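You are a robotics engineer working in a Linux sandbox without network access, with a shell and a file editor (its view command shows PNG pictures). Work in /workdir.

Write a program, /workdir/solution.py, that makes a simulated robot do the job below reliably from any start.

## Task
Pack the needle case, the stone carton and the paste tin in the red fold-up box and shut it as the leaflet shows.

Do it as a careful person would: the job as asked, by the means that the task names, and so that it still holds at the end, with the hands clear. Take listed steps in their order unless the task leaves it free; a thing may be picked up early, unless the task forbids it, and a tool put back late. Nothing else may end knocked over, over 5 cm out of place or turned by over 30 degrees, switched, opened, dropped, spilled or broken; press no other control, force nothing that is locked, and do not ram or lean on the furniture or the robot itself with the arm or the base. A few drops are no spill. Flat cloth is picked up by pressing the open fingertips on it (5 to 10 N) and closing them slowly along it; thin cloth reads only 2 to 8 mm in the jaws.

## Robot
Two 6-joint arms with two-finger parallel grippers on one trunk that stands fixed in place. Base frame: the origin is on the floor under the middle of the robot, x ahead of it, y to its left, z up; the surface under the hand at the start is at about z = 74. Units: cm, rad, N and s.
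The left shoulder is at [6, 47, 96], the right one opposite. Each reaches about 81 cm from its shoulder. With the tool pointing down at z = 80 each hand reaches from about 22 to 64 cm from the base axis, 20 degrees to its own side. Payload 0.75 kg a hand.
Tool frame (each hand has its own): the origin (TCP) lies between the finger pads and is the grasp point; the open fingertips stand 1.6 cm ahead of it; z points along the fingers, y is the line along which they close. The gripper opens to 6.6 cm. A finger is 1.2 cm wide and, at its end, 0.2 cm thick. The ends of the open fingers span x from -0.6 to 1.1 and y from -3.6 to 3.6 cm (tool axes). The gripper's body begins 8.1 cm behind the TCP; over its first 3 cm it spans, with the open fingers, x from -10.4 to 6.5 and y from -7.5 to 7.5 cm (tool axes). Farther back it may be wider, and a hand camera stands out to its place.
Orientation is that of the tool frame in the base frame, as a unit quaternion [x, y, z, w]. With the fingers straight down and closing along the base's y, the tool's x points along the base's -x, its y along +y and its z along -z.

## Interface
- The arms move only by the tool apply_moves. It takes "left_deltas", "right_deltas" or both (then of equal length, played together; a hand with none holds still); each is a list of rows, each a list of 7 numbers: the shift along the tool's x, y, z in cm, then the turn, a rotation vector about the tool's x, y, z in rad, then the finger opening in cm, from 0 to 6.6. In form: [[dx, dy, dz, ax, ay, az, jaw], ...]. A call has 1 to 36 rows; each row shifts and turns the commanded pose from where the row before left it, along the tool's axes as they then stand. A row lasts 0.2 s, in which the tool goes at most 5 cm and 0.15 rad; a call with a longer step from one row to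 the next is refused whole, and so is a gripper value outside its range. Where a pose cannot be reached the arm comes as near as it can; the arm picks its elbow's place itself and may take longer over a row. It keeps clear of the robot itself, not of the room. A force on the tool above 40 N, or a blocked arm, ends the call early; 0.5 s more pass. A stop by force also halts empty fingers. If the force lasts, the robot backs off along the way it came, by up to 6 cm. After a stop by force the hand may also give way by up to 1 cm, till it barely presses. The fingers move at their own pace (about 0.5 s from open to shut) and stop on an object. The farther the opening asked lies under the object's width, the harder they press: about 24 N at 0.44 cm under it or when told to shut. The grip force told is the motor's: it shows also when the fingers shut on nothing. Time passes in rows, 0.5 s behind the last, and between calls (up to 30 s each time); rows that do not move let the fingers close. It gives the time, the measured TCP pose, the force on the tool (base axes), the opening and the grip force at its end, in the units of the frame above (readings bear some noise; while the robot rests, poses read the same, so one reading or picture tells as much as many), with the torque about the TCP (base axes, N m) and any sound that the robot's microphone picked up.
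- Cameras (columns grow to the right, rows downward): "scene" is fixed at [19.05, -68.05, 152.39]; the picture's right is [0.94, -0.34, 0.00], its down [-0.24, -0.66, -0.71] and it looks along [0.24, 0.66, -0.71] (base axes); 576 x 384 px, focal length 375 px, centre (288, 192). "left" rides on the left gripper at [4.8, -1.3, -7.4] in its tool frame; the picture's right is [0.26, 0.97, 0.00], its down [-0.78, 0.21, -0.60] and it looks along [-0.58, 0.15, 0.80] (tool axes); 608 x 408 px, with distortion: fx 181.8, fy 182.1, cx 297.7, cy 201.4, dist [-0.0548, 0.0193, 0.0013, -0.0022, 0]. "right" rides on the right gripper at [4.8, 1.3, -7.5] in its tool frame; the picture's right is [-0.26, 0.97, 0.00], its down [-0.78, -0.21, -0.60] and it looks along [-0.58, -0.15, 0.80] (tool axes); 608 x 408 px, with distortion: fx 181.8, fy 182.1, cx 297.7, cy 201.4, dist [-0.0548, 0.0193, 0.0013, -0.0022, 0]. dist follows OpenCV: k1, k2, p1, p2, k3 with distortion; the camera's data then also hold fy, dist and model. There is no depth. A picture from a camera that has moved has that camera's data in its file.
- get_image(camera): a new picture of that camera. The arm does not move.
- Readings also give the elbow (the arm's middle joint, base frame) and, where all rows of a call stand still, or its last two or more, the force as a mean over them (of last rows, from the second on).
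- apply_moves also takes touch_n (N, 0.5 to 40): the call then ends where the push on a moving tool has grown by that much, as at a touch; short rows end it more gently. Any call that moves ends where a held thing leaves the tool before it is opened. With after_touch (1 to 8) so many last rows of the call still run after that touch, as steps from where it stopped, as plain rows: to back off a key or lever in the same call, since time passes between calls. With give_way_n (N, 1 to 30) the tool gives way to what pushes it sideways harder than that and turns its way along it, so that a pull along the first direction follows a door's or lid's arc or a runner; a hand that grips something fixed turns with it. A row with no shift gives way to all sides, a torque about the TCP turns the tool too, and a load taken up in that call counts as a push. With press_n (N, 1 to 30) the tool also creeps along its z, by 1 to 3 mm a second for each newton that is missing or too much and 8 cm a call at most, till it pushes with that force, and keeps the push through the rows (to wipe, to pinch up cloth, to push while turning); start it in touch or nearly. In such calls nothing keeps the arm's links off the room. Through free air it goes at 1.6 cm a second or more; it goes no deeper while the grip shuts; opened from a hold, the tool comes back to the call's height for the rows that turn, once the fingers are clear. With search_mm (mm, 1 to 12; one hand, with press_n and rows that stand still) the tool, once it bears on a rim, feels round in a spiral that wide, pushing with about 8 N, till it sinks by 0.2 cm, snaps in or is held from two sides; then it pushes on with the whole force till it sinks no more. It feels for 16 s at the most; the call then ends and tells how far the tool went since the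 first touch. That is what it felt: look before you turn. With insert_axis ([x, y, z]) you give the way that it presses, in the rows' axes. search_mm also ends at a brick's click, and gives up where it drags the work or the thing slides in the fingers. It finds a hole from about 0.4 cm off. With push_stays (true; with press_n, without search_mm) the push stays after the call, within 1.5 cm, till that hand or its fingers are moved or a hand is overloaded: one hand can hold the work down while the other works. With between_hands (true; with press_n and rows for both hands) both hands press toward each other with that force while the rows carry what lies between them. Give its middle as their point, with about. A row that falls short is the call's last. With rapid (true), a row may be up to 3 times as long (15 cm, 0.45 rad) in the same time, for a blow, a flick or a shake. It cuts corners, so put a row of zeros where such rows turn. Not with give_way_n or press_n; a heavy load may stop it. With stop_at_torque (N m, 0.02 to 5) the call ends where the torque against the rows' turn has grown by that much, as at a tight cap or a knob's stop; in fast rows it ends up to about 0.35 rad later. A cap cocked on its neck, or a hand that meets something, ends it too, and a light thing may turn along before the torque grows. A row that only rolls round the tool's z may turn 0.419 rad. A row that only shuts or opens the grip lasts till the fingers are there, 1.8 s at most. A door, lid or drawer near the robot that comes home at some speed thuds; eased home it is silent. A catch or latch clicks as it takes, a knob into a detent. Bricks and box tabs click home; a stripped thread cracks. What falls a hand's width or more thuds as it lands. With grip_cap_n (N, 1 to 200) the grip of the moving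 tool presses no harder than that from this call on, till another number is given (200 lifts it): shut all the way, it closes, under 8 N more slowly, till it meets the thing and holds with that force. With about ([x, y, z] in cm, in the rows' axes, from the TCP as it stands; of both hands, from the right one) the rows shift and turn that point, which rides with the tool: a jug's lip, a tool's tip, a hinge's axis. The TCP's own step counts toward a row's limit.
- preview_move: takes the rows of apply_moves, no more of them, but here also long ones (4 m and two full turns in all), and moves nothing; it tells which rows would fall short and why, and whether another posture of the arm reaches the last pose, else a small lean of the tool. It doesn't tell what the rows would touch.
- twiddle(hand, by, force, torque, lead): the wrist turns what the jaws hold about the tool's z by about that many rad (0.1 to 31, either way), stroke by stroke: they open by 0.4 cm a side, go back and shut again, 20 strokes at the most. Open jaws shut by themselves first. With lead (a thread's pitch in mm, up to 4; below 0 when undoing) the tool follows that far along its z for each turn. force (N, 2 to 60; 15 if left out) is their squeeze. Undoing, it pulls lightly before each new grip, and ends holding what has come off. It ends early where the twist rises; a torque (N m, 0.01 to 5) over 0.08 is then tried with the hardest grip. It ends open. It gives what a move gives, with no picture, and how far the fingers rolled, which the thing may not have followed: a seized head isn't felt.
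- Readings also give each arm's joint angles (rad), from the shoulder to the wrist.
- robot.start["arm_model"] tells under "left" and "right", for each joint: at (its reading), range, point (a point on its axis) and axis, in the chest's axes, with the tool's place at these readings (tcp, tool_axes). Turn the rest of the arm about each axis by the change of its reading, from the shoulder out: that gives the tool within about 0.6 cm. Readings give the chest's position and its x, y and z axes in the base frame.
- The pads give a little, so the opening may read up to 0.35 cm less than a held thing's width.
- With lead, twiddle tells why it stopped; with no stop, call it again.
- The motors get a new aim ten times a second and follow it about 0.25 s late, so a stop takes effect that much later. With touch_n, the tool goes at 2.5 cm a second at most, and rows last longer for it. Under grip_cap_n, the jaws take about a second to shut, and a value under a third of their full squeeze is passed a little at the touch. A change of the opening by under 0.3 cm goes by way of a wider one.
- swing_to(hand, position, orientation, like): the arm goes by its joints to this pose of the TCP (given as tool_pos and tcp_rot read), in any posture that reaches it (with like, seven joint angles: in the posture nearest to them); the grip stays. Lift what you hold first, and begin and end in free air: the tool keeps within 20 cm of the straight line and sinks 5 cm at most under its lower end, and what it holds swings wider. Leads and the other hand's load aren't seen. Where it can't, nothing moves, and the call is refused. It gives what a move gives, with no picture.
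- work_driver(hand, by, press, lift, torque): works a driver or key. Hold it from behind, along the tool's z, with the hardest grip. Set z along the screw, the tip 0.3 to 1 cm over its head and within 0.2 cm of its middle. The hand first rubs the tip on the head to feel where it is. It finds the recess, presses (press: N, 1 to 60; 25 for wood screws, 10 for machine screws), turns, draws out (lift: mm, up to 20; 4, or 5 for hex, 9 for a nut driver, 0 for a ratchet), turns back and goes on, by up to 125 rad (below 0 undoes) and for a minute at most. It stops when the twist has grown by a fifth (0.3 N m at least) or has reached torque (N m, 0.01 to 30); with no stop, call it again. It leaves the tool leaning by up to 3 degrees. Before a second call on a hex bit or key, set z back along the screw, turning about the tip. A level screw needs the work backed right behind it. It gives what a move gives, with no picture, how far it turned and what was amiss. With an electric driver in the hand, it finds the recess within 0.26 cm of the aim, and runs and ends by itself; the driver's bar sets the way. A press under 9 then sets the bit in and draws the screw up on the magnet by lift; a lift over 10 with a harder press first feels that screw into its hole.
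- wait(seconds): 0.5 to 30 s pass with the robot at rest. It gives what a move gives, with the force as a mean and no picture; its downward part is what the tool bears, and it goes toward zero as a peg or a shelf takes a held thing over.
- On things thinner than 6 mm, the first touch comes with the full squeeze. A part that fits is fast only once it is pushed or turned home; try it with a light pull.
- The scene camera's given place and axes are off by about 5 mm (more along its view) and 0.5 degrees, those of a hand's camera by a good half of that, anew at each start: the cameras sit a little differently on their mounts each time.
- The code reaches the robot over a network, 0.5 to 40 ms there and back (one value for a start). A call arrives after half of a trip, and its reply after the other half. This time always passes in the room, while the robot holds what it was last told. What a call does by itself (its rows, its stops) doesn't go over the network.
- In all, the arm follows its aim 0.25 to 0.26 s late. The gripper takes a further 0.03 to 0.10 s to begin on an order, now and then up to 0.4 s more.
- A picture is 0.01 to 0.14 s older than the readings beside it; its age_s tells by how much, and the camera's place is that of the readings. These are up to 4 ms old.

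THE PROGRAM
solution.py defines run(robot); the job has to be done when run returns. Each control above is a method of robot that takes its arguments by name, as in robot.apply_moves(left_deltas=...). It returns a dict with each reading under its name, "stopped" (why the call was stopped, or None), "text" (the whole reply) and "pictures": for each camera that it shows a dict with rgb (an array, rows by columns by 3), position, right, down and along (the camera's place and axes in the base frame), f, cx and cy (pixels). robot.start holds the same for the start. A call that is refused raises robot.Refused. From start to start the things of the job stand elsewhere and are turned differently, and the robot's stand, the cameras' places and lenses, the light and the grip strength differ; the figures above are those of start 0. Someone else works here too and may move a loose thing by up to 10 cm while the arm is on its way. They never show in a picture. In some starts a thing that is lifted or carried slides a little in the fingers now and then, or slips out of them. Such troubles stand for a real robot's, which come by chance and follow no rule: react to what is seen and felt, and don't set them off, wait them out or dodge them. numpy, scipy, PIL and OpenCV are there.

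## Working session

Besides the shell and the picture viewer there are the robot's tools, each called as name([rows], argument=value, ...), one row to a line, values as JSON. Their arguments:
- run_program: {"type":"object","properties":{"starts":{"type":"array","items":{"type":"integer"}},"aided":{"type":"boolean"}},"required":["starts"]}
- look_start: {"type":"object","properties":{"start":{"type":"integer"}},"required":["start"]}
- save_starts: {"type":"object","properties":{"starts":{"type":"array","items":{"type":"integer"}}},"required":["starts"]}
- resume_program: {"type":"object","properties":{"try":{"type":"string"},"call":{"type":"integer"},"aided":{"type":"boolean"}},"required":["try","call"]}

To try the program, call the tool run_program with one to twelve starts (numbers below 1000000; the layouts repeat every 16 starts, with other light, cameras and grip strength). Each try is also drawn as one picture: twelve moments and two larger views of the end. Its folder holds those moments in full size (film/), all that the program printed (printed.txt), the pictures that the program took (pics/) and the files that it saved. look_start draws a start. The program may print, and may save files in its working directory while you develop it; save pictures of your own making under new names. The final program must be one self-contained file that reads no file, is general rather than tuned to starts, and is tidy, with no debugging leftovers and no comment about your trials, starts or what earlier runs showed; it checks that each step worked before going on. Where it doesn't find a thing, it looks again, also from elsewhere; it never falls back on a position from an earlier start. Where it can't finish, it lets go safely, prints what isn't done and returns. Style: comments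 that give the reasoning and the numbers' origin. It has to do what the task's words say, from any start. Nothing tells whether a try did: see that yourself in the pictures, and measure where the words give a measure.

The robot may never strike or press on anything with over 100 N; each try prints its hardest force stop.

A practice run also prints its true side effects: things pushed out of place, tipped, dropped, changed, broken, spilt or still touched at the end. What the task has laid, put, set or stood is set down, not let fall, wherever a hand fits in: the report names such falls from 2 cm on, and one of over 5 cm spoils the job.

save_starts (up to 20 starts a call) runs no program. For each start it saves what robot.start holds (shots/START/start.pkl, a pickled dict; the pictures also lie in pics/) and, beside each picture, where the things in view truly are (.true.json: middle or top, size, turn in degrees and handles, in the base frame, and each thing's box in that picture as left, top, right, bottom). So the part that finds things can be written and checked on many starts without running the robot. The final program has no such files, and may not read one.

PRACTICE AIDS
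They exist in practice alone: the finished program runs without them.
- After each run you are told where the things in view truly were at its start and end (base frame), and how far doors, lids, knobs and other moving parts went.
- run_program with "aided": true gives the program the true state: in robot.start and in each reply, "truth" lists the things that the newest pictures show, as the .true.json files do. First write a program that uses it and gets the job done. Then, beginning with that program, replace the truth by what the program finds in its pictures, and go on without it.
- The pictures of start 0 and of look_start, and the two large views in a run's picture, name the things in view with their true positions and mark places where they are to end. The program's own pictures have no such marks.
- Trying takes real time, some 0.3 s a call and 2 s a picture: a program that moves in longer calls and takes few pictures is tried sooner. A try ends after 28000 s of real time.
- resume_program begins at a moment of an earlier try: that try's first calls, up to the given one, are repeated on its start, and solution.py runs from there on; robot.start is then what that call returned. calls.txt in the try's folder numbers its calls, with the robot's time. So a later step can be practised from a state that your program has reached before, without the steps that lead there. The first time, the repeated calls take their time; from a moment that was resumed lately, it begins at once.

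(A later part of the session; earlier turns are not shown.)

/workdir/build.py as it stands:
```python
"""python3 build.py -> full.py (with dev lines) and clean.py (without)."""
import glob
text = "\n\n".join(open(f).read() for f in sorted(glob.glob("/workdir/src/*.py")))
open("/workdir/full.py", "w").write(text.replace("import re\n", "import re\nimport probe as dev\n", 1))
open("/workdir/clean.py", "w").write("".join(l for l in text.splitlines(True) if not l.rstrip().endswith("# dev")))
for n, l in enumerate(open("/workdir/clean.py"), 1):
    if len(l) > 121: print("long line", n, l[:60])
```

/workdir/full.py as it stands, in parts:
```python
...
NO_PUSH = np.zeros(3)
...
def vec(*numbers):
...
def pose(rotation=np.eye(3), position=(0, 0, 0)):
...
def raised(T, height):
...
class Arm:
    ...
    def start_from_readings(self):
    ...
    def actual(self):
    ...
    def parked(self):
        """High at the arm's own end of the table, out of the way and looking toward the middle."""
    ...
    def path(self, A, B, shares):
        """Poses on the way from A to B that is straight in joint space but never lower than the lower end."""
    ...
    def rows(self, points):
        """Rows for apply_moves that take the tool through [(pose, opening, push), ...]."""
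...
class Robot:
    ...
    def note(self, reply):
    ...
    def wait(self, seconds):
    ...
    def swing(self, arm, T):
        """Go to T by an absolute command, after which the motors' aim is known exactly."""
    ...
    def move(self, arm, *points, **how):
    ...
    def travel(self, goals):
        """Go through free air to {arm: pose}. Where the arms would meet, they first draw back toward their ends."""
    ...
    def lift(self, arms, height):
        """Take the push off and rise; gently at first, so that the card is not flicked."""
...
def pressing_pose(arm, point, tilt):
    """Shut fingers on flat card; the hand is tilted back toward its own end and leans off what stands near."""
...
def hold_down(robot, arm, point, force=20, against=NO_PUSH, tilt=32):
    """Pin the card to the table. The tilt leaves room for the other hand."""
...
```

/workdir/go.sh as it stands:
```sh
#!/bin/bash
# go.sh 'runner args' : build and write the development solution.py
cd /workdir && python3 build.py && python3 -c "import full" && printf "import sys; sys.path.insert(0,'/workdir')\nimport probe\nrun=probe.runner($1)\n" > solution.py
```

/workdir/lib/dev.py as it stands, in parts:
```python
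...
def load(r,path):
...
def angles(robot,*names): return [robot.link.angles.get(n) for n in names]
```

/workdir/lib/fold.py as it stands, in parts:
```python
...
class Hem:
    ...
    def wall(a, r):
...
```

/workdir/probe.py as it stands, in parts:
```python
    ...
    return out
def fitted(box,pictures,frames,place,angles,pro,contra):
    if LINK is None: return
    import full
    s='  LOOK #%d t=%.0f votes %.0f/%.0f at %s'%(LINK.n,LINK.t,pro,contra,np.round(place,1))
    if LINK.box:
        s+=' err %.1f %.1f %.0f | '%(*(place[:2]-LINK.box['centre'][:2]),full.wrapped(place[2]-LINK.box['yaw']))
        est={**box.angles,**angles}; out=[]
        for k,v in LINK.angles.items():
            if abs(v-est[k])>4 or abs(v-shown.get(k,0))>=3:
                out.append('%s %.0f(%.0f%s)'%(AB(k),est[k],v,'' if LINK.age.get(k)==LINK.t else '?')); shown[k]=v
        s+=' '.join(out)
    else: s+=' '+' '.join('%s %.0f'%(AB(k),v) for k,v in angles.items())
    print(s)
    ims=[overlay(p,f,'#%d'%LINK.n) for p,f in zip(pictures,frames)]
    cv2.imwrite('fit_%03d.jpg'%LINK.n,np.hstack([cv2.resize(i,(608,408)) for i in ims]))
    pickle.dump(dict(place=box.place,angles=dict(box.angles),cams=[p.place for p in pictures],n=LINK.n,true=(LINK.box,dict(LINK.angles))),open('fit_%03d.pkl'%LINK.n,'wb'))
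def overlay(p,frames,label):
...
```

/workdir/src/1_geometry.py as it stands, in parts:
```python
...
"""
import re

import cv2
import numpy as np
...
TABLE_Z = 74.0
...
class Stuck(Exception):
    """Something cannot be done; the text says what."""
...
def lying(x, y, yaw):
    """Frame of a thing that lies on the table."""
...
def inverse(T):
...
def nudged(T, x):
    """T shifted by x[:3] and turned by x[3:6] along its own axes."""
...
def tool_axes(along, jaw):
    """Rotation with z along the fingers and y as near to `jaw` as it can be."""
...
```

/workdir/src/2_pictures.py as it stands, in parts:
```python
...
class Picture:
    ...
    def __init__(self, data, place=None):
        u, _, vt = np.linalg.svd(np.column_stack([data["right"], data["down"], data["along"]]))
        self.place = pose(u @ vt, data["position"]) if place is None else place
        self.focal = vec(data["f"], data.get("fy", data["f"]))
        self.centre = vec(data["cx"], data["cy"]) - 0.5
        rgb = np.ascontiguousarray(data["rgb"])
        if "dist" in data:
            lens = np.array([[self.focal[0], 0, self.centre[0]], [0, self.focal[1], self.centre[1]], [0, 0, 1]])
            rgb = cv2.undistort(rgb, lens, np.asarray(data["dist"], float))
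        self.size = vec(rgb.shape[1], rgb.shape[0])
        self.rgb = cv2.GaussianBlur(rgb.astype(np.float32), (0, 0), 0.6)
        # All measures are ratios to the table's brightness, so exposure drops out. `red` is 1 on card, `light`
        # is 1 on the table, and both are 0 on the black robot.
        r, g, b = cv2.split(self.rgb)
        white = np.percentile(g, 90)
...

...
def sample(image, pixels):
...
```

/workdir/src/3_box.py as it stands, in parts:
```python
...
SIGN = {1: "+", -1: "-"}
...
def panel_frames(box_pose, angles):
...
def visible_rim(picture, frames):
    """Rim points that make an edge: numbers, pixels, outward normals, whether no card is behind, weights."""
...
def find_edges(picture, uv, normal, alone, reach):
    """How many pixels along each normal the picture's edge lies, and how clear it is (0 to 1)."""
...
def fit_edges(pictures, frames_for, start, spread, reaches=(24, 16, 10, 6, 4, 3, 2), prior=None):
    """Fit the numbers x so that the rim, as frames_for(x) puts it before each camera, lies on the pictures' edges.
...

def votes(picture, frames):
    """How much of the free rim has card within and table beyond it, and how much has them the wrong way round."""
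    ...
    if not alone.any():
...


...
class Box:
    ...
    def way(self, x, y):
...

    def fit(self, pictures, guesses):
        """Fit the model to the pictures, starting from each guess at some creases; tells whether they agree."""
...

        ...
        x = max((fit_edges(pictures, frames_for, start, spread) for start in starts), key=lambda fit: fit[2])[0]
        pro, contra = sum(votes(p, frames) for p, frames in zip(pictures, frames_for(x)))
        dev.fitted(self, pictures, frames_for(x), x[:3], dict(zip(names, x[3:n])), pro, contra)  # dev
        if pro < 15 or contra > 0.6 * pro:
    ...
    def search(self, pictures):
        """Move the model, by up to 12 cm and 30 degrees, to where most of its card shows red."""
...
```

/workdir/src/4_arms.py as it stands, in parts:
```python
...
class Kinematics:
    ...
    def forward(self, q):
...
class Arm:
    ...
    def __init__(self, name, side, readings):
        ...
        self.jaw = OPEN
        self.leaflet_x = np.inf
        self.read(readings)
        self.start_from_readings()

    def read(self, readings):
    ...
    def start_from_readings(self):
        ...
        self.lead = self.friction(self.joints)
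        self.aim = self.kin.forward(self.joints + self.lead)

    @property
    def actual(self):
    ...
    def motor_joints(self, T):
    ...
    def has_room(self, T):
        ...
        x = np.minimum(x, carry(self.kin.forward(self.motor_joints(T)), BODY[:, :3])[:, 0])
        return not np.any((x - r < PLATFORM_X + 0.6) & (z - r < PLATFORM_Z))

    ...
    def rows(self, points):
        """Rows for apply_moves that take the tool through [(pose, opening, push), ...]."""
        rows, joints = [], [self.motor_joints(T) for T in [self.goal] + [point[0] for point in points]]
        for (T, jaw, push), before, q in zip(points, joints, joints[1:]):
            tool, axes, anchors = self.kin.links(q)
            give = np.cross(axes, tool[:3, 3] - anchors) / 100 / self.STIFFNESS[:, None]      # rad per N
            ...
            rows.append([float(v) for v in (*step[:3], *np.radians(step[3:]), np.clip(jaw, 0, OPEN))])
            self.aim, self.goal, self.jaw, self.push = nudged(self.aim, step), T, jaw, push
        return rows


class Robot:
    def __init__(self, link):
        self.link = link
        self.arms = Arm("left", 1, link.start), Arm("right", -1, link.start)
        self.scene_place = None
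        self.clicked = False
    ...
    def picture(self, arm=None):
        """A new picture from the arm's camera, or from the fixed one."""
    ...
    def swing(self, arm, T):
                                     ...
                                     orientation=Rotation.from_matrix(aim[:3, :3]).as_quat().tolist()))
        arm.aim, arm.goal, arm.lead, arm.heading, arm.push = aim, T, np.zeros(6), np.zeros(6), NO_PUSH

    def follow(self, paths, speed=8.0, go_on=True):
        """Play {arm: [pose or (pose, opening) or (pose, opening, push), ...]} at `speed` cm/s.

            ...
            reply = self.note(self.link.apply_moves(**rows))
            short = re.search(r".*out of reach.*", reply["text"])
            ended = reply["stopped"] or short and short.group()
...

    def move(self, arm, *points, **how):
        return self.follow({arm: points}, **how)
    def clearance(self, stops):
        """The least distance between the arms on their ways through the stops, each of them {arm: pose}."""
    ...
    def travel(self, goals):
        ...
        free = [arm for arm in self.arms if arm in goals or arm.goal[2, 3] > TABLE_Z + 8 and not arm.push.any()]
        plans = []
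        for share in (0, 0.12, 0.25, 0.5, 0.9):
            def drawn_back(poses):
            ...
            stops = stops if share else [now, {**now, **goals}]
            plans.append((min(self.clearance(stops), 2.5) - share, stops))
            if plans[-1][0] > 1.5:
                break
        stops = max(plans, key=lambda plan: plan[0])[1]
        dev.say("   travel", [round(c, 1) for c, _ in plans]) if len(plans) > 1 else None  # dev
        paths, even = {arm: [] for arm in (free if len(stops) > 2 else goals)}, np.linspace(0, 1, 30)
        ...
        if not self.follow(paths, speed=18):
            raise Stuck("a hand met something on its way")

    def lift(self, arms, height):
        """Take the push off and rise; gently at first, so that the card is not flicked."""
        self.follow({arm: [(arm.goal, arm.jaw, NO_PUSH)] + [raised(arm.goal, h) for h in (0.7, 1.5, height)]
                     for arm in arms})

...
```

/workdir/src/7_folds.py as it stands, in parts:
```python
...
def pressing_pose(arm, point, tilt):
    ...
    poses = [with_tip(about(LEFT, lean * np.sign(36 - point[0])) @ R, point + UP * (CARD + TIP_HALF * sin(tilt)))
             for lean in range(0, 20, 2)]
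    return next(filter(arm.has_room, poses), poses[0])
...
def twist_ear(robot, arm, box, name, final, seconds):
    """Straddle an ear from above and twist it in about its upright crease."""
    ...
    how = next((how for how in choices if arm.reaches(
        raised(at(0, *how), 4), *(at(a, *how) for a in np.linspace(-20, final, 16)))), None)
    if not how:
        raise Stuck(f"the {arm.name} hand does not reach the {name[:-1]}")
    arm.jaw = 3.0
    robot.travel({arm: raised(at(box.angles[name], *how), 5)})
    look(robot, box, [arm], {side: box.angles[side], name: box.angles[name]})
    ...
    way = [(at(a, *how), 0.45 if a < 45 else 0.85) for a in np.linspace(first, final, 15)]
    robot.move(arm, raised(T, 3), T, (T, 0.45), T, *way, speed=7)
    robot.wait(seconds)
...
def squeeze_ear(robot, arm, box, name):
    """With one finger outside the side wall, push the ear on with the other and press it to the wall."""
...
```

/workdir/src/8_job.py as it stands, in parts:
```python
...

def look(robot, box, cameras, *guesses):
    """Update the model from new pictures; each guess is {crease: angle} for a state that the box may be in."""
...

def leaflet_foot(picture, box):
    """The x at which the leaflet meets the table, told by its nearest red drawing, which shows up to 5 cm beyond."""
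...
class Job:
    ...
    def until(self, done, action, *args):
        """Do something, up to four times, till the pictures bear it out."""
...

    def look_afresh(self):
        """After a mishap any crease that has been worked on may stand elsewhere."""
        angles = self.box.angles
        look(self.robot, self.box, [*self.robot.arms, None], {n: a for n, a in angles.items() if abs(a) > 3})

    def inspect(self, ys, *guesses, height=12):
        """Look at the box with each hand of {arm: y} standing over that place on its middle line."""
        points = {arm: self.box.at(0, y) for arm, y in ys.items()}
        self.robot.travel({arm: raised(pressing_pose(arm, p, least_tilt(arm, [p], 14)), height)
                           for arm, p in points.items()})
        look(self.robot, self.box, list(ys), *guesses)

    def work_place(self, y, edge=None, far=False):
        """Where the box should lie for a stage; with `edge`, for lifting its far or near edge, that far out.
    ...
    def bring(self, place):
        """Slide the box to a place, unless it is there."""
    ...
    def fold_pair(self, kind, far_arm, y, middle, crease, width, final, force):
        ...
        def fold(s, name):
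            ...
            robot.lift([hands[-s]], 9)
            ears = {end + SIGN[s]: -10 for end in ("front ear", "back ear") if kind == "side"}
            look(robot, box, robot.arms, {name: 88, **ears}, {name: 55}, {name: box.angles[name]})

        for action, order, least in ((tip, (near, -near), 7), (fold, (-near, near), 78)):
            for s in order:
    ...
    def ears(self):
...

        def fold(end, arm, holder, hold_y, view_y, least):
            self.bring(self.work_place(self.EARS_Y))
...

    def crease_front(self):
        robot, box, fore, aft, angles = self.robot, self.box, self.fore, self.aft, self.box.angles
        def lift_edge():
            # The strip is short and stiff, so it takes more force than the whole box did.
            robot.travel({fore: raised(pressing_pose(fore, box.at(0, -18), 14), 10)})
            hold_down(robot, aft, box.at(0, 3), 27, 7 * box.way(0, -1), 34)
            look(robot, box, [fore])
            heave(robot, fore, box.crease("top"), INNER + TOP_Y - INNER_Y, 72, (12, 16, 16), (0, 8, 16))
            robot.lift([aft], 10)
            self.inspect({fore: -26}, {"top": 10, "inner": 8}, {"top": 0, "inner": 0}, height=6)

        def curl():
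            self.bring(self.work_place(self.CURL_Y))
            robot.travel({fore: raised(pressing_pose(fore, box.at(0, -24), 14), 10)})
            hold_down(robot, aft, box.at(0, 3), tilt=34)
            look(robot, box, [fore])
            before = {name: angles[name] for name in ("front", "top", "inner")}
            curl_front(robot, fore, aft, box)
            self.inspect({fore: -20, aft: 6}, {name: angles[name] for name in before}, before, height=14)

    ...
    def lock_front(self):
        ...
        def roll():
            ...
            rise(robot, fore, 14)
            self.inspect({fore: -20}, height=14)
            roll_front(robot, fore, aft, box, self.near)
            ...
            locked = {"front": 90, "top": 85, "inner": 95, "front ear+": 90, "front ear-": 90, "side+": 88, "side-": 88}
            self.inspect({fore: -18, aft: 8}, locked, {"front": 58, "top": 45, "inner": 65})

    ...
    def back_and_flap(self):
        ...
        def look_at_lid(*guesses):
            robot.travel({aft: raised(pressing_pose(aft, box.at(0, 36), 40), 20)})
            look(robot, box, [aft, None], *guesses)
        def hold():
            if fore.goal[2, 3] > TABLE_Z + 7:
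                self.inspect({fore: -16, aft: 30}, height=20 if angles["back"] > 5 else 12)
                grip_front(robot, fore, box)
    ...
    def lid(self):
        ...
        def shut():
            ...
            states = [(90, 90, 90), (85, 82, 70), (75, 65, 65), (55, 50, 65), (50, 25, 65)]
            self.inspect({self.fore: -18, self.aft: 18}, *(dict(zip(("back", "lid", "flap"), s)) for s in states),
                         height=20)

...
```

View /workdir/v/a.png

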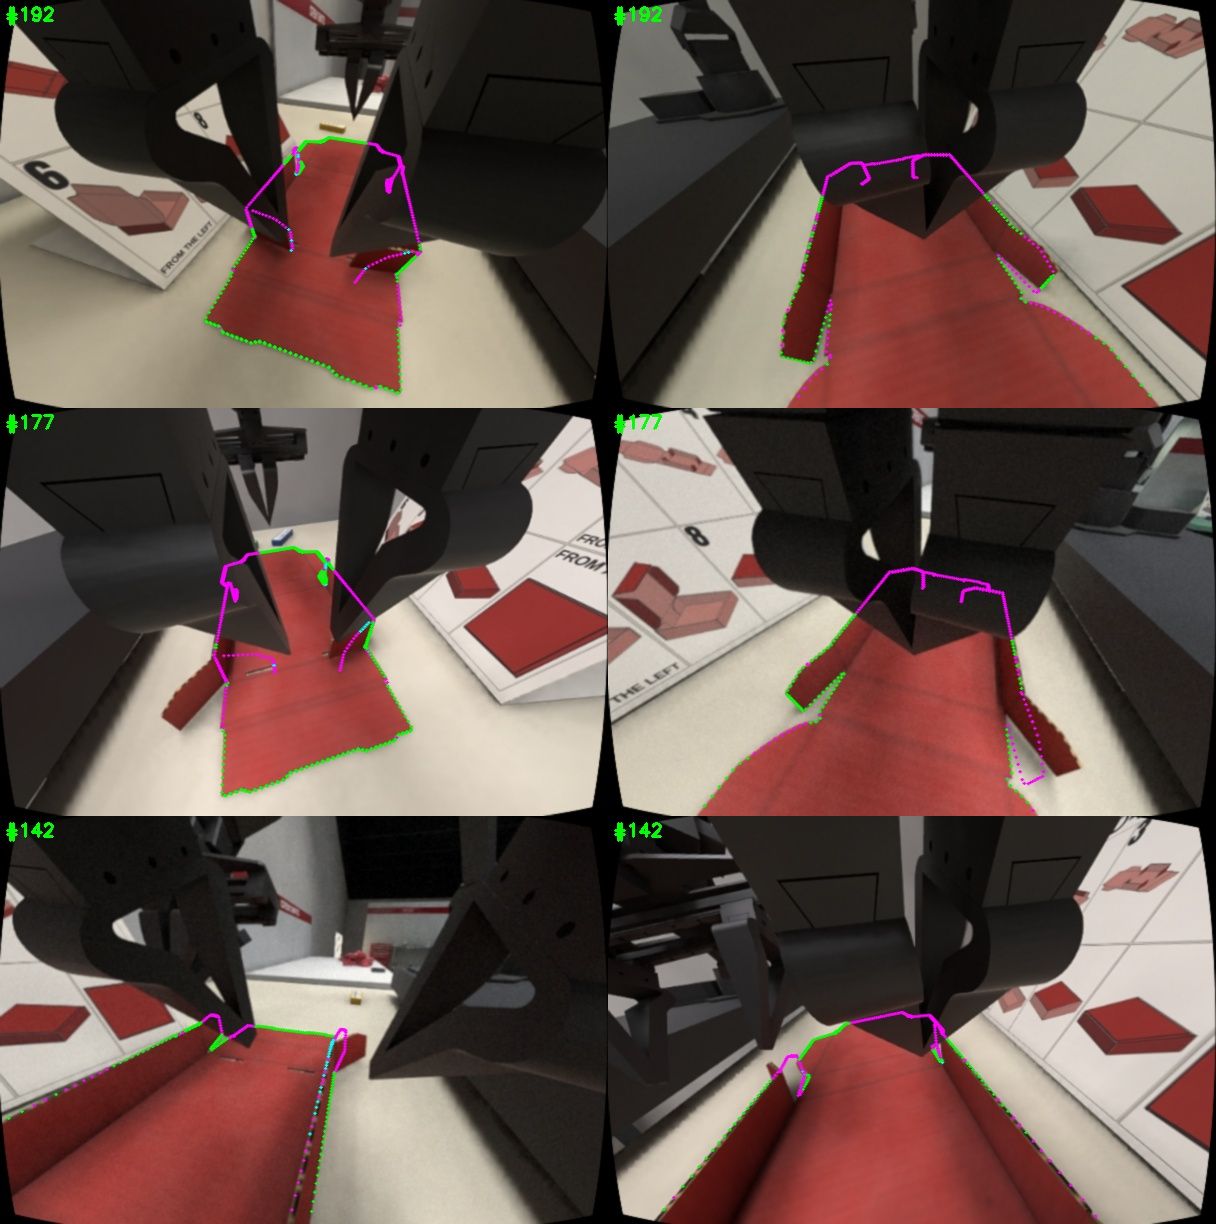

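```bash
cd /workdir && cat > lg.py <<'E'
import pickle,sys,numpy as np,full
np.set_printoptions(precision=2,suppress=True,linewidth=200)
run=sys.argv[1]; L=pickle.load(open(f'runs/{run}/log.pkl','rb'))
import glob
job=pickle.load(open(sorted(glob.glob(f'runs/{run}/ck_*.pkl'))[0] if len(sys.argv)<5 else 'runs/'+sys.argv[4],'rb'))[2]
for n,t,name,d in L:
    if int(sys.argv[2])<=n<=int(sys.argv[3]):
        for a in job.robot.arms:
            g,_,w,p,F,q=d[a.name][:6]; T=a.kin.forward(np.delete(q,2)+a.offsets)
            print(n,round(t),a.name[0],'goal',g[:3,3],'z',g[:3,2],'x',g[:3,0],'act',T[:3,3],'w',w,'push',p,'F',F)
E
python3 lg.py 054_start14 84 92; python3 lg.py 054_start14 153 160; python3 - <<'E'
import cv2,glob,numpy as np
print(sorted(glob.glob('/workdir/runs/054_start14/film/*')))
E
```

```text
85 156 l goal [47.8   6.41 87.27] z [-0.06 -0.28 -0.96] x [-0.06  0.96 -0.27] act [47.87  6.56 87.31] w 4.51 push [0. 0. 0.] F [-1.5, 1.3, -5.0]
85 156 r goal [26.18  4.97 76.28] z [-0.06  0.5  -0.86] x [-0.03 -0.87 -0.5 ] act [26.46  4.68 76.07] w 0.0 push [  5.    0.2 -20. ] F [-6.9, -5.9, 31.9]
86 159 l goal [47.8   6.41 87.27] z [-0.06 -0.28 -0.96] x [-0.06  0.96 -0.27] act [47.95  6.5  87.55] w 6.55 push [0. 0. 0.] F [0.9, -1.1, -3.4]
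86 159 r goal [26.18  4.97 85.28] z [-0.06  0.5  -0.86] x [-0.03 -0.87 -0.5 ] act [26.05  4.36 82.68] w 0.0 push [0. 0. 0.] F [-0.7, -0.9, -5.2]
89 162 l goal [37.17  6.61 85.03] z [ 0.   -0.17 -0.98] x [-0.    0.98 -0.17] act [37.09  6.58 84.95] w 6.55 push [0. 0. 0.] F [-6.0, 7.8, -0.1]
89 162 r goal [ 39.09 -12.1   85.03] z [ 0.    0.17 -0.98] x [ 0.   -0.98 -0.17] act [ 38.98 -12.77  83.19] w 0.0 push [0. 0. 0.] F [-6.8, -5.8, 0.7]
90 165 l goal [37.17  6.61 76.18] z [ 0.   -0.17 -0.98] x [ 0.    0.98 -0.17] act [36.94  6.52 75.97] w 0.0 push [  0.   0. -14.] F [-2.2, 1.0, 5.2]
90 165 r goal [ 39.09 -12.1   76.18] z [ 0.    0.17 -0.98] x [ 0.   -0.98 -0.17] act [ 39.25 -12.67  76.11] w 0.0 push [  0.   0. -14.] F [3.0, 2.2, 15.1]
91 169 l goal [38.33  6.9  76.18] z [ 0.   -0.17 -0.98] x [ 0.    0.98 -0.17] act [37.44  6.59 75.95] w 0.0 push [  4.85   1.23 -14.  ] F [-17.7, 9.2, 22.8]
91 169 r goal [ 38.33 -11.9   76.18] z [ 0.    0.17 -0.98] x [ 0.   -0.98 -0.17] act [ 38.33 -12.42  76.09] w 0.15 push [ -4.73   1.23 -14.  ] F [11.5, 3.9, 7.9]
92 170 l goal [39.33  7.21 76.18] z [ 0.   -0.17 -0.98] x [ 0.    0.98 -0.17] act [38.51  6.76 76.  ] w 0.0 push [  4.85   1.23 -14.  ] F [-16.0, 5.3, 21.1]
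92 170 r goal [ 38.15 -11.88  76.18] z [ 0.    0.17 -0.98] x [ 0.   -0.98 -0.17] act [ 37.99 -12.32  76.07] w 0.04 push [ -4.73   1.23 -14.  ] F [10.4, 2.6, 7.2]
153 286 l goal [42.72  9.68 85.13] z [-0.   -0.53 -0.85] x [ 0.    0.85 -0.53] act [42.8  10.   84.65] w 0.0 push [0. 0. 0.] F [7.6, -5.7, -2.8]
153 286 r goal [ 37.66 -11.94  86.18] z [ 0.    0.17 -0.98] x [ 0.   -0.98 -0.17] act [ 37.99 -12.38  85.02] w 0.0 push [0. 0. 0.] F [0.1, 0.4, -4.9]
154 290 l goal [42.72  9.68 76.28] z [ 0.   -0.53 -0.85] x [ 0.    0.85 -0.53] act [42.98  9.94 76.08] w 0.0 push [ -4.    -0.04 -20.  ] F [8.1, 1.9, 27.8]
154 290 r goal [ 37.66 -11.94  86.18] z [ 0.    0.17 -0.98] x [ 0.   -0.98 -0.17] act [ 38.04 -12.33  85.16] w 0.0 push [0. 0. 0.] F [1.0, 0.8, -3.8]
155 292 l goal [42.72  9.68 76.28] z [ 0.   -0.53 -0.85] x [ 0.    0.85 -0.53] act [42.98  9.94 76.08] w 0.0 push [ -4.    -0.04 -20.  ] F [8.7, 0.1, 27.9]
155 292 r goal [26.93  4.53 84.13] z [ 0.07  0.5  -0.86] x [ 0.05 -0.87 -0.5 ] act [26.91  4.01 82.66] w 0.0 push [0. 0. 0.] F [-3.3, -6.6, 1.9]
156 293 l goal [42.72  9.68 76.28] z [ 0.   -0.53 -0.85] x [ 0.    0.85 -0.53] act [42.98  9.94 76.08] w 0.0 push [ -4.    -0.04 -20.  ] F [7.8, -0.2, 28.0]
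156 293 r goal [26.93  4.53 78.05] z [ 0.07  0.5  -0.86] x [ 0.05 -0.87 -0.5 ] act [26.51  3.97 76.5 ] w 6.59 push [0. 0. 0.] F [0.8, -0.4, 2.5]
157 295 l goal [42.72  9.68 76.28] z [ 0.   -0.53 -0.85] x [ 0.    0.85 -0.53] act [42.98  9.96 76.07] w 0.0 push [ -4.    -0.04 -20.  ] F [4.0, 2.1, 25.3]
157 295 r goal [27.73  4.54 76.75] z [ 0.07  0.5  -0.86] x [ 0.05 -0.87 -0.5 ] act [27.98  4.45 76.26] w 6.59 push [5.4  0.05 0.  ] F [-5.1, -5.0, 2.7]
158 300 l goal [42.72  9.68 76.28] z [ 0.   -0.53 -0.85] x [ 0.    0.85 -0.53] act [43.    9.93 76.12] w 0.0 push [ -4.    -0.04 -20.  ] F [7.7, 0.8, 23.4]
158 300 r goal [33.88  4.6  77.62] z [ 0.07  0.5  -0.86] x [ 0.05 -0.87 -0.5 ] act [31.8   5.19 77.13] w 6.59 push [ 3.    0.03 -7.42] F [-20.3, -11.7, 23.4]
159 310 l goal [42.72  9.68 76.28] z [ 0.   -0.53 -0.85] x [ 0.    0.85 -0.53] act [43.04 10.01 76.03] w 0.0 push [ -4.    -0.04 -20.  ] F [5.8, 2.5, 26.0]
159 310 r goal [33.88  4.6  77.62] z [ 0.07  0.5  -0.86] x [ 0.05 -0.87 -0.5 ] act [31.95  5.25 77.05] w 3.44 push [ 3.    0.03 -7.42] F [-17.1, -9.0, 21.3]
['/workdir/runs/054_start14/film/00_0s.png', '/workdir/runs/054_start14/film/01_28s.png', '/workdir/runs/054_start14/film/02_61s.png', '/workdir/runs/054_start14/film/03_78s.png', '/workdir/runs/054_start14/film/04_103s.png', '/workdir/runs/054_start14/film/05_128s.png', '/workdir/runs/054_start14/film/06_173s.png', '/workdir/runs/054_start14/film/07_220s.png', '/workdir/runs/054_start14/film/08_285s.png', '/workdir/runs/054_start14/film/09_354s.png', '/workdir/runs/054_start14/film/10_443s.png', '/workdir/runs/054_start14/film/11_541s.png']
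```

```bash
cd /workdir && cat > solution.py <<'E'
import sys; sys.path.insert(0,'/workdir')
import numpy as np, re
np.set_printoptions(precision=2,suppress=True)
from full import *
def run(r):
    R=Robot(r)
    for a in R.arms: R.swing(a,a.parked())
    L,A=R.arms
    def show(label,rep=None):
        ex=[l for l in rep['text'].split('\n') if not l.startswith(('left_','right_','chest','left joints','right joints','stops so far'))] if rep else ''
        print(label,[ (a.actual[:3,3]-a.goal[:3,3]) for a in R.arms],ex)
    def raw(arm,Ts):
        return R.note(r.apply_moves(**{arm.name+'_deltas':arm.rows([(T,0.0,NO_PUSH) for T in Ts])}))
    P=pressing_pose(A,vec(30,-8,76),30); R.travel({A:raised(P,8)}); R.move(A,P); show('there')
    at=lambda x: pose(position=(x-30,0,0))@P
    show('in and out',raw(A,[at(x) for x in (29,28,27,26,25,24,23,24,25,26,27,28,29,30)]))
    R.swing(A,raised(P,8)); R.move(A,P); show('there')
    show('in',raw(A,[at(x) for x in (29,28,27,26,25,24,23)]))
    show('out',raw(A,[at(x) for x in (24,25,26,27,28,29,30)]))
    R.move(A,raised(P,8))
    hold_down(R,L,vec(40,12,74)); show('hold'); 
    t0=r.wait(seconds=0.5); print(t0['t'],t0['left_wrist_force'])
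    R.swing(A,A.goal); show('swung');t0=r.wait(seconds=0.5); print(t0['t'],t0['left_wrist_force'])
    R.move(A,raised(P,9),raised(P,8)); show('moved')
    rep=raw(A,[raised(P,z) for z in np.arange(7,-12,-1.)]); show('ram',rep)
    t0=r.wait(seconds=0.5); print(t0['t'],t0['left_wrist_force'],t0['right_wrist_force'])
    for a in R.arms: a.start_from_readings()
    R.lift(R.arms,9); show('lifted')
    for a in R.arms: R.swing(a,a.goal)
    R.lift(R.arms,3); show('lifted')
E
```

```text
(no output)
```

run_program(starts=[14], aided=true)

```text
start 14: the program ran to its end; ended at 37 s after 22 calls; force stops 1, the hardest at 46 N; side effects: none; picture: runs/055_start14/film.png
truly, at the start (base frame, cm): needle case middle [27.2, 36.3, 74.9], turned 82.0 degrees; red fold-up box inside top [37.5, 2.6, 74.3], turned -177.0 degrees; stone carton middle [46.8, -40.1, 75.0], turned 171.0 degrees; paste tin middle [49.1, 26.5, 75.0], turned -112.0 degrees; red fold-up box middle [37.5, 2.8, 74.1], turned -177.0 degrees; red fold-up box back wall middle [38.0, -8.3, 74.1], turned to -0.0 degrees (shut 90.0, open 0.0); red fold-up box right back ear middle [26.4, -8.8, 74.1], turned to 0.0 degrees (shut 90.0, open 0.0); red fold-up box inner wall middle [36.8, 19.3, 74.1], turned to 0.0 degrees (shut 90.0, open 0.0); red fold-up box lid middle [38.5, -18.8, 74.1], turned to 0.0 degrees (shut 90.0, open 0.0); red fold-up box wall top middle [36.9, 16.6, 74.1], turned to -0.0 degrees (shut 90.0, open 0.0); red fold-up box right lid wing middle [27.9, -19.6, 74.1], turned to 0.0 degrees (shut 90.0, open 0.0); red fold-up box front wall middle [37.0, 13.8, 74.1], turned to -0.0 degrees (shut 90.0, open 0.0); red fold-up box left front ear middle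 [48.5, 14.5, 74.1], turned to -0.0 degrees (shut 90.0, open 0.0); red fold-up box right side middle [25.9, 2.2, 74.1], turned to 0.0 degrees (shut 90.0, open 0.0); red fold-up box left back ear middle [49.5, -7.7, 74.1], turned to 0.0 degrees (shut 90.0, open 0.0); red fold-up box left lid wing middle [49.0, -18.7, 74.1], turned to 0.0 degrees (shut 90.0, open 0.0)
truly, at the end (base frame, cm): needle case middle [27.2, 36.3, 74.9], turned 82.0 degrees; red fold-up box inside top [37.6, 2.7, 74.3], turned -177.0 degrees; stone carton middle [46.8, -40.1, 75.0], turned 171.0 degrees; paste tin middle [49.1, 26.5, 75.0], turned -112.0 degrees; red fold-up box middle [37.6, 2.8, 74.2], turned -177.0 degrees; red fold-up box front wall middle [37.0, 13.9, 74.1], turned to -0.0 degrees (shut 90.0, open 0.0); red fold-up box right back ear middle [26.6, -8.7, 74.2], turned to 0.2 degrees (shut 90.0, open 0.0); red fold-up box wall top middle [36.9, 16.6, 74.2], turned to 0.0 degrees (shut 90.0, open 0.0); red fold-up box back wall middle [38.1, -8.2, 74.1], turned to -0.0 degrees (shut 90.0, open 0.0); red fold-up box inner wall middle [36.7, 19.3, 74.2], turned to 0.0 degrees (shut 90.0, open 0.0); red fold-up box left front ear middle [48.5, 14.7, 74.2], turned to 0.1 degrees (shut 90.0, open 0.0); red fold-up box right side middle [26.0, 2.3, 74.2], turned to 0.2 degrees (shut 90.0, open 0.0); red fold-up box right lid wing middle [28.1, -19.6, 74.2], turned to 0.0 degrees (shut 90.0, open 0.0); red fold-up box left side middle [49.1, 3.4, 74.2], turned to 0.1 degrees (shut 90.0, open 0.0); red fold-up box lid middle [38.7, -18.8, 74.1], turned to 0.0 degrees (shut 90.0, open 0.0); red fold-up box right front ear middle [25.5, 13.5, 74.2], turned to 0.0 degrees (shut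 90.0, open 0.0)
truly, parts that move: red fold-up box back wall turns from 90 (shut) to 0 (open) degrees: -0 at the start, -0.1 to -0 on the way, -0 at the end; red fold-up box right back ear turns from 90 (shut) to 0 (open) degrees: 0 at the start, 0 to 0.2 on the way, 0.2 at the end; red fold-up box inner wall turns from 90 (shut) to 0 (open) degrees: 0 at the start, 0 to 0 on the way, 0 at the end; red fold-up box lid turns from 90 (shut) to 0 (open) degrees: 0 at the start, 0 to 0 on the way, 0 at the end; red fold-up box wall top turns from 90 (shut) to 0 (open) degrees: -0 at the start, -0 to -0 on the way, 0 at the end; red fold-up box right lid wing turns from 90 (shut) to 0 (open) degrees: 0 at the start, 0 to 0 on the way, 0 at the end; red fold-up box front wall turns from 90 (shut) to 0 (open) degrees: -0 at the start, -0 to -0 on the way, -0 at the end; red fold-up box left front ear turns from 90 (shut) to 0 (open) degrees: -0 at the start, -0 to 0.1 on the way, 0.1 at the end
there [array([ 0.02, -0.06, -0.77]), array([-0.08, -0.06, -0.  ])] 
in and out [array([-0.03, -0.04, -0.82]), array([-6.25, -0.23, -0.21])] ['t: 9.6', "right hand out of reach, approached as far as the arm can: row 7 (row 7: the arm would meet the robot's body; short by 0.9 cm and 0.0 rad)"]
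there [array([-0.04, -0.04, -0.76]), array([-0.07, -0.02, -0.13])] 
in [array([-0.02, -0.04, -0.79]), array([ 0.09, -0.06, -0.1 ])] ['t: 14.4']
out [array([-0.03, -0.04, -0.74]), array([ 0.01, -0.17, -0.07])] ['t: 16.4']
hold [array([ 0.05,  0.02, -0.14]), array([0.3 , 0.02, 0.1 ])] 
25.0 [2.5, -1.3, 23.9]
swung [array([-0.02,  0.07, -0.19]), array([ 0.12, -0.06,  0.04])] 
26.8 [3.0, -1.5, 23.4]
moved [array([-0.02,  0.07, -0.19]), array([-0.05,  0.09, -0.11])] 
ram [array([ 0.  ,  0.13, -0.08]), array([0.55, 1.09, 8.65])] ['t: 31.1', 'stopped in row 15 (right hand): the force on the tool passed its limit at 46 N (the readings are from after the stop); the commanded pose is now the measured one']
32.1 [-1.4, 1.7, 1.0] [1.1, 4.2, -0.3]
lifted [array([-0.16,  0.1 , -0.43]), array([-0.26, -0.25, -0.44])] 
lifted [array([-0.06,  0.03, -0.11]), array([ 0.01,  0.08, -0.11])]
```

```bash
cd /workdir && cat > ed.py <<'E'
def sub(f,a,b,cnt=1):
    f='/workdir/'+f; s=open(f).read(); assert a in s,(f,a); open(f,'w').write(s.replace(a,b,cnt))
def span(f,start,end,new):
    f='/workdir/'+f; s=open(f).read(); i=s.index(start); j=s.index(end,i) if end else len(s); open(f,'w').write(s[:i]+new+s[j:])
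E
python3 - <<'E'
from ed import *
f='src/4_arms.py'
sub(f,'''        self.aim = self.kin.forward(self.joints + self.lead)
''','''        self.aim = self.kin.forward(self.joints + self.lead)
        self.aim_known = False
''')
sub(f,'PLATFORM_X + 0.6','PLATFORM_X + 1.1')
sub(f,'''        rows, joints = [], [self.motor_joints(T) for T in [self.goal] + [point[0] for point in points]]
''','''        rows, joints = [], [self.motor_joints(T) for T in [self.goal] + [point[0] for point in points]]
        self.passed = []
''')
sub(f,'''nudged(self.aim, step), T, jaw, push
        return rows
''','''nudged(self.aim, step), T, jaw, push
            self.passed.append((self.aim, self.goal, self.jaw, self.push, self.lead, self.heading))
        return rows

    def end_at(self, row):
        """Take it that the last rows were played only up to this one, counted from 1."""
        self.aim, self.goal, self.jaw, self.push, self.lead, self.heading = self.passed[:row][-1]
        self.aim_known = False
''')
sub(f,'''        self.leaflet_x = np.inf
''','''        self.leaflet_x = np.inf
        self.passed = []
''')
sub(f,'''np.zeros(6), np.zeros(6), NO_PUSH

    def follow''','''np.zeros(6), np.zeros(6), NO_PUSH
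        arm.aim_known = True

    def follow''')
span(f,'            short = re.search(','    def move(self','''            short = re.search(r"out of reach.*?row (\\d+)", reply["text"])
            if reply["stopped"]:
                # A stop resets the commands of both arms, so a hand that holds the box down has to press anew.
                pressing = {a: [(a.goal, a.jaw, a.push)] for a in self.arms if a not in paths and a.push.any()}
                for arm in self.arms:
                    arm.start_from_readings()
                if pressing:
                    self.follow(pressing)
                row = re.search(r"row (\\d+).*left the tool", reply["stopped"])
                if not (go_on and row):
                    return False
                done = min(done + int(row.group(1)), count - 1)
            elif short:
                # A row that falls short ends the call, a little way off its aim.
                for arm in paths:
                    arm.end_at(int(short.group(1)))
                done += int(short.group(1))
            else:
                done += 36
                continue
            mishaps += 1
            if mishaps > 3:
                return False
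        return True

''')
sub(f,'''        plans = []
        for share in (0''','''        plans, wanted = [], min(1.5, self.clearance([now] * 2) - 0.3)
        if len(free) == len(goals):
            wanted = min(wanted, self.clearance([{**now, **goals}] * 2) - 0.3)
        for share in (0''')
sub(f,'''            plans.append((min(self.clearance(stops), 2.5) - share, stops))
            if plans[-1][0] > 1.5:
                break
''','''            plans.append((self.clearance(stops), stops))
            if plans[-1][0] > wanted:
                break
''')
sub(f,'[round(c, 1) for c, _ in plans])','np.round([c for c, _ in plans], 1), round(wanted, 1))')
sub(f,'''            raise Stuck("a hand met something on its way")
''','''            raise Stuck("a hand met something on its way")
        for arm in goals:
            if not arm.aim_known and arm.goal[2, 3] > TABLE_Z + 7:
                with suppress(self.link.Refused):
                    self.swing(arm, arm.goal)
''')
sub('src/1_geometry.py','import re\n','import re\nfrom contextlib import suppress\n')
sub('src/7_folds.py','for lean in range(0, 20, 2)]','for lean in range(20)]')
sub('src/2_pictures.py','''        rgb = np.ascontiguousarray(data["rgb"])
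''','''        rgb = np.ascontiguousarray(data["rgb"])
        self.data = data  # dev
''')
sub('probe.py',"cams=[p.place for p in pictures],","cams=[p.place for p in pictures],data=[{**p.data,'rgb':cv2.imencode('.png',p.data['rgb'])[1]} for p in pictures],args=args,")
sub('probe.py',"def fitted(box,pictures,frames,place,angles,pro,contra):","def fitted(box,pictures,frames,place,angles,pro,contra,args=None):")
E
grep -h "left the tool" runs/*/log.txt runs/*/printed.txt | cut -c1-200 | sort | uniq | head -5
```

```text
   [287 t=607.1] ['stopped in row 3 (left hand): the held thing left the tool; the commanded pose is now the measured one']
   [287 t=607.4] ['stopped in row 3 (left hand): the held thing left the tool; the commanded pose is now the measured one']
   [289 t=614.1] ['stopped in row 6 (left hand): the held thing left the tool; the commanded pose is now the measured one']
   [291 t=617.4] ['stopped in row 6 (left hand): the held thing left the tool; the commanded pose is now the measured one']
   [300 t=633.4] ['stopped in row 11 (left hand): the held thing left the tool; the commanded pose is now the measured one']
```

```bash
cd /workdir && python3 - <<'E'
from ed import *
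f='src/3_box.py'
sub(f,'''def votes(picture, frames):''','''def support(picture, frames):
    """Rim that lies on an edge of the picture counts for the model, rim in plain view that does not against it."""
    _, uv, normal, alone, share = visible_rim(picture, frames)
    if not len(uv):
        return 0.0
    offset, clear = find_edges(picture, uv, normal, alone, 4)
    in_view = sample(picture.red + picture.light, uv[None])[0]
    return (share * np.where(alone, 1.0, 0.6)) @ (clear * np.exp(-0.5 * (offset / 1.7) ** 2) - 0.3 * in_view)


def votes(picture, frames):''')
span(f,'    def fit(self, pictures, guesses):','        pro, contra = sum(votes','''    def fit(self, pictures, guesses, scanned):
        """Fit the model to the pictures and tell whether they agree.

        The fit starts from each guess at some creases; then each `scanned` crease is tried at all its angles.
        """
        loose = {name: 3 for name, angle in self.angles.items() if abs(angle) > 3}
        loose.update({name: 10 for guess in (*guesses, scanned) for name in guess})
        names, n = list(loose), 3 + len(loose)

        def frames_for(x):
            frames = panel_frames(lying(*x[:3]), {**self.angles, **dict(zip(names, x[3:n]))})
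            return [inverse(nudged(p.place, own)) @ frames for p, own in zip(pictures, x[n:].reshape(-1, 6))]

        def score(x):
            return sum(support(p, frames) for p, frames in zip(pictures, frames_for(x)))

        # Each calibrated camera may still be off by half a millimetre and 0.3 degrees.
        spread = np.r_[1, 1, 3, list(loose.values()), ([0.05] * 3 + [0.3] * 3) * len(pictures)]
        starts = [np.r_[self.place, [guess.get(name, self.angles[name]) for name in names], [0] * 6 * len(pictures)]
                  for guess in guesses or [{}]]
        x = max((fit_edges(pictures, frames_for, start, spread)[0] for start in starts), key=score)
        for name in scanned:
            k = 3 + names.index(name)
            start = max((np.r_[x[:k], a, x[k + 1:]] for a in range(-60 * ("ear" in name), 111, 5)), key=score)
            other = fit_edges(pictures, frames_for, start, spread, (6, 4, 3, 2))[0]
            if score(other) > score(x) + 1.5:
                x = other
''')
sub(f,'pro, contra)  # dev','pro, contra, (guesses, scanned))  # dev')
f='src/8_job.py'
span(f,'def look(','def leaflet_foot','''def look(robot, box, cameras, *guesses, scan=()):
    """Update the model from new pictures; each guess is {crease: angle} for a state that the box may be in."""
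    pictures = [robot.picture(camera) for camera in cameras]
    if box.fit(pictures, guesses, scan):
        return
    if None not in cameras:
        pictures.append(robot.picture())
    believed = box.place
    box.search(pictures)
    if not box.fit(pictures, guesses, scan):
        box.place = believed
        raise Stuck("the box does not look as it should")


def viewing_pose(arm, point, distance=26, tilt=22):
    """A pose from which the camera has `point` in the part of its picture that the fingers leave clear."""
    away = -LEFT * arm.side
    axes = [tool_axes(away * tan(angle) - UP, np.cross(UP, away)) for angle in range(tilt, 60, 4)]
    poses = [pose(R, point - R @ (arm.mount[:3, 3] + distance * vec(-0.17, 0, 1))) for R in axes]
    return next(filter(arm.reaches, poses), poses[0])


''')
span(f,'    def look_afresh(self):','    def work_place','''    def look_afresh(self):
        """After a mishap any crease that has been worked on may stand elsewhere."""
        self.inspect({self.fore: -8, self.aft: 14}, distance=36,
                     scan=[name for name, angle in self.box.angles.items() if abs(angle) > 3])

    def inspect(self, ys, *guesses, scan=(), distance=26):
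        """Look at the box, each camera of {arm: y} at that place on its middle line."""
        for arm in ys:
            arm.jaw = OPEN
        self.robot.travel({arm: viewing_pose(arm, self.box.at(0, y, 2), distance) for arm, y in ys.items()})
        look(self.robot, self.box, list(ys), *guesses, scan=scan)

''')
span(f,'            ears = {end + SIGN','        for action, order','''            look(robot, box, robot.arms, {name: 88}, {name: 55}, {name: box.angles[name]})

''')
span(f,'        def fold(end, arm, holder','    def crease_front','''        def fold(end, arm, holder, y, least):
            self.bring(self.work_place(self.EARS_Y))
            pair = [end + sign for sign in "+-"]
            # Folding a side presses its ears on the table and leaves them bent outward, by up to 45 degrees.
            self.inspect({arm: 1.1 * y}, scan=pair)
            hold_down(robot, holder, box.at(0, -0.9 * y), 15)
            for name in pair:
                # The front ears get caught in the front wall. Those at the back have to stand square by
                # themselves, or the lid's wings would come down on them; so they are folded much further.
                if box.angles[name] <= least and end == "front ear":
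                    twist_ear(robot, arm, box, name, 142, 6)
                elif box.angles[name] <= least:
                    twist_ear(robot, arm, box, name, 115, 1)
                    squeeze_ear(robot, arm, box, name)
            robot.lift([holder], 10)
            self.inspect({arm: y, holder: -0.5 * y}, scan=pair)

        for end, *how, least in (("front ear", self.fore, self.aft, -9, 68), ("back ear", self.aft, self.fore, 9, 78)):
            self.until(lambda: min(box.angles[end + sign] for sign in "+-") > least, fold, end, *how, least)

''')
sub(f,'''            robot.travel({fore: raised(pressing_pose(fore, box.at(0, -18), 14), 10)})
            hold_down(robot, aft, box.at(0, 3), 27, 7 * box.way(0, -1), 34)
            look(robot, box, [fore])
''','''            hold_down(robot, aft, box.at(0, 3), 27, 7 * box.way(0, -1), 34)
            self.inspect({fore: -15}, distance=20)
''')
sub(f,'''self.inspect({fore: -26}, {"top": 10, "inner": 8}, {"top": 0, "inner": 0}, height=6)''','''self.inspect({fore: -15}, {"top": 10, "inner": 8}, {"top": 0, "inner": 0}, distance=20)''')
sub(f,'''            robot.travel({fore: raised(pressing_pose(fore, box.at(0, -24), 14), 10)})
            hold_down(robot, aft, box.at(0, 3), tilt=34)
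            look(robot, box, [fore])
''','''            hold_down(robot, aft, box.at(0, 3), tilt=34)
            self.inspect({fore: -15}, distance=22)
''')
sub(f,'''self.inspect({fore: -20, aft: 6}, {name: angles[name] for name in before}, before, height=14)''','''self.inspect({fore: -13, aft: 3}, {name: angles[name] for name in before}, before)''')
sub(f,'self.inspect({fore: -20}, height=14)','self.inspect({fore: -13})')
sub(f,'self.inspect({fore: -18, aft: 8}, locked,','self.inspect({fore: -9, aft: 3}, locked,')
sub(f,'''robot.travel({aft: raised(pressing_pose(aft, box.at(0, 36), 40), 20)})''','''aft.jaw = OPEN
            robot.travel({aft: viewing_pose(aft, box.at(0, 25, 8), 30, 30)})''')
sub(f,'''self.inspect({fore: -16, aft: 30}, height=20 if angles["back"] > 5 else 12)''','''self.inspect({fore: -8, aft: 22}, distance=34 if angles["back"] > 5 else 26)''')
sub(f,'''            self.inspect({self.fore: -18, self.aft: 18}, *(dict(zip(("back", "lid", "flap"), s)) for s in states),
                         height=20)''','''            self.inspect({self.fore: -8, self.aft: 8}, *(dict(zip(("back", "lid", "flap"), s)) for s in states),
                         distance=34)''')
sub('src/7_folds.py','''    arm.jaw = 3.0
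    robot.travel({arm: raised(at(box.angles[name], *how), 5)})''','''    arm.jaw = 5.5
    robot.travel({arm: raised(at(box.angles[name], *how), 5)})''')
sub('src/7_folds.py','''robot.move(arm, raised(T, 3), T, (T, 0.45), T, *way, speed=7)''','''robot.move(arm, raised(T, 3), T, (T, 0.45), T, T, *way, speed=7)''')
sub('src/7_folds.py','np.linspace(-20, final, 16)','np.linspace(box.angles[name], final, 16)')
sub('src/7_folds.py','raised(at(0, *how), 4), *','raised(at(box.angles[name], *how), 5), *')
E
./go.sh "last=5,snaps=(2,3,4,5)"; grep -n "arm.reaches" src/7_folds.py
```

```text
16:            if arm.reaches(*(self.at(*spot) for spot in spots)):
50:    while tilt < 42 and not arm.reaches(*(raised(pressing_pose(arm, p, tilt), h) for p in points for h in (0, 12))):
171:    how = next((how for how in choices if arm.reaches(
```

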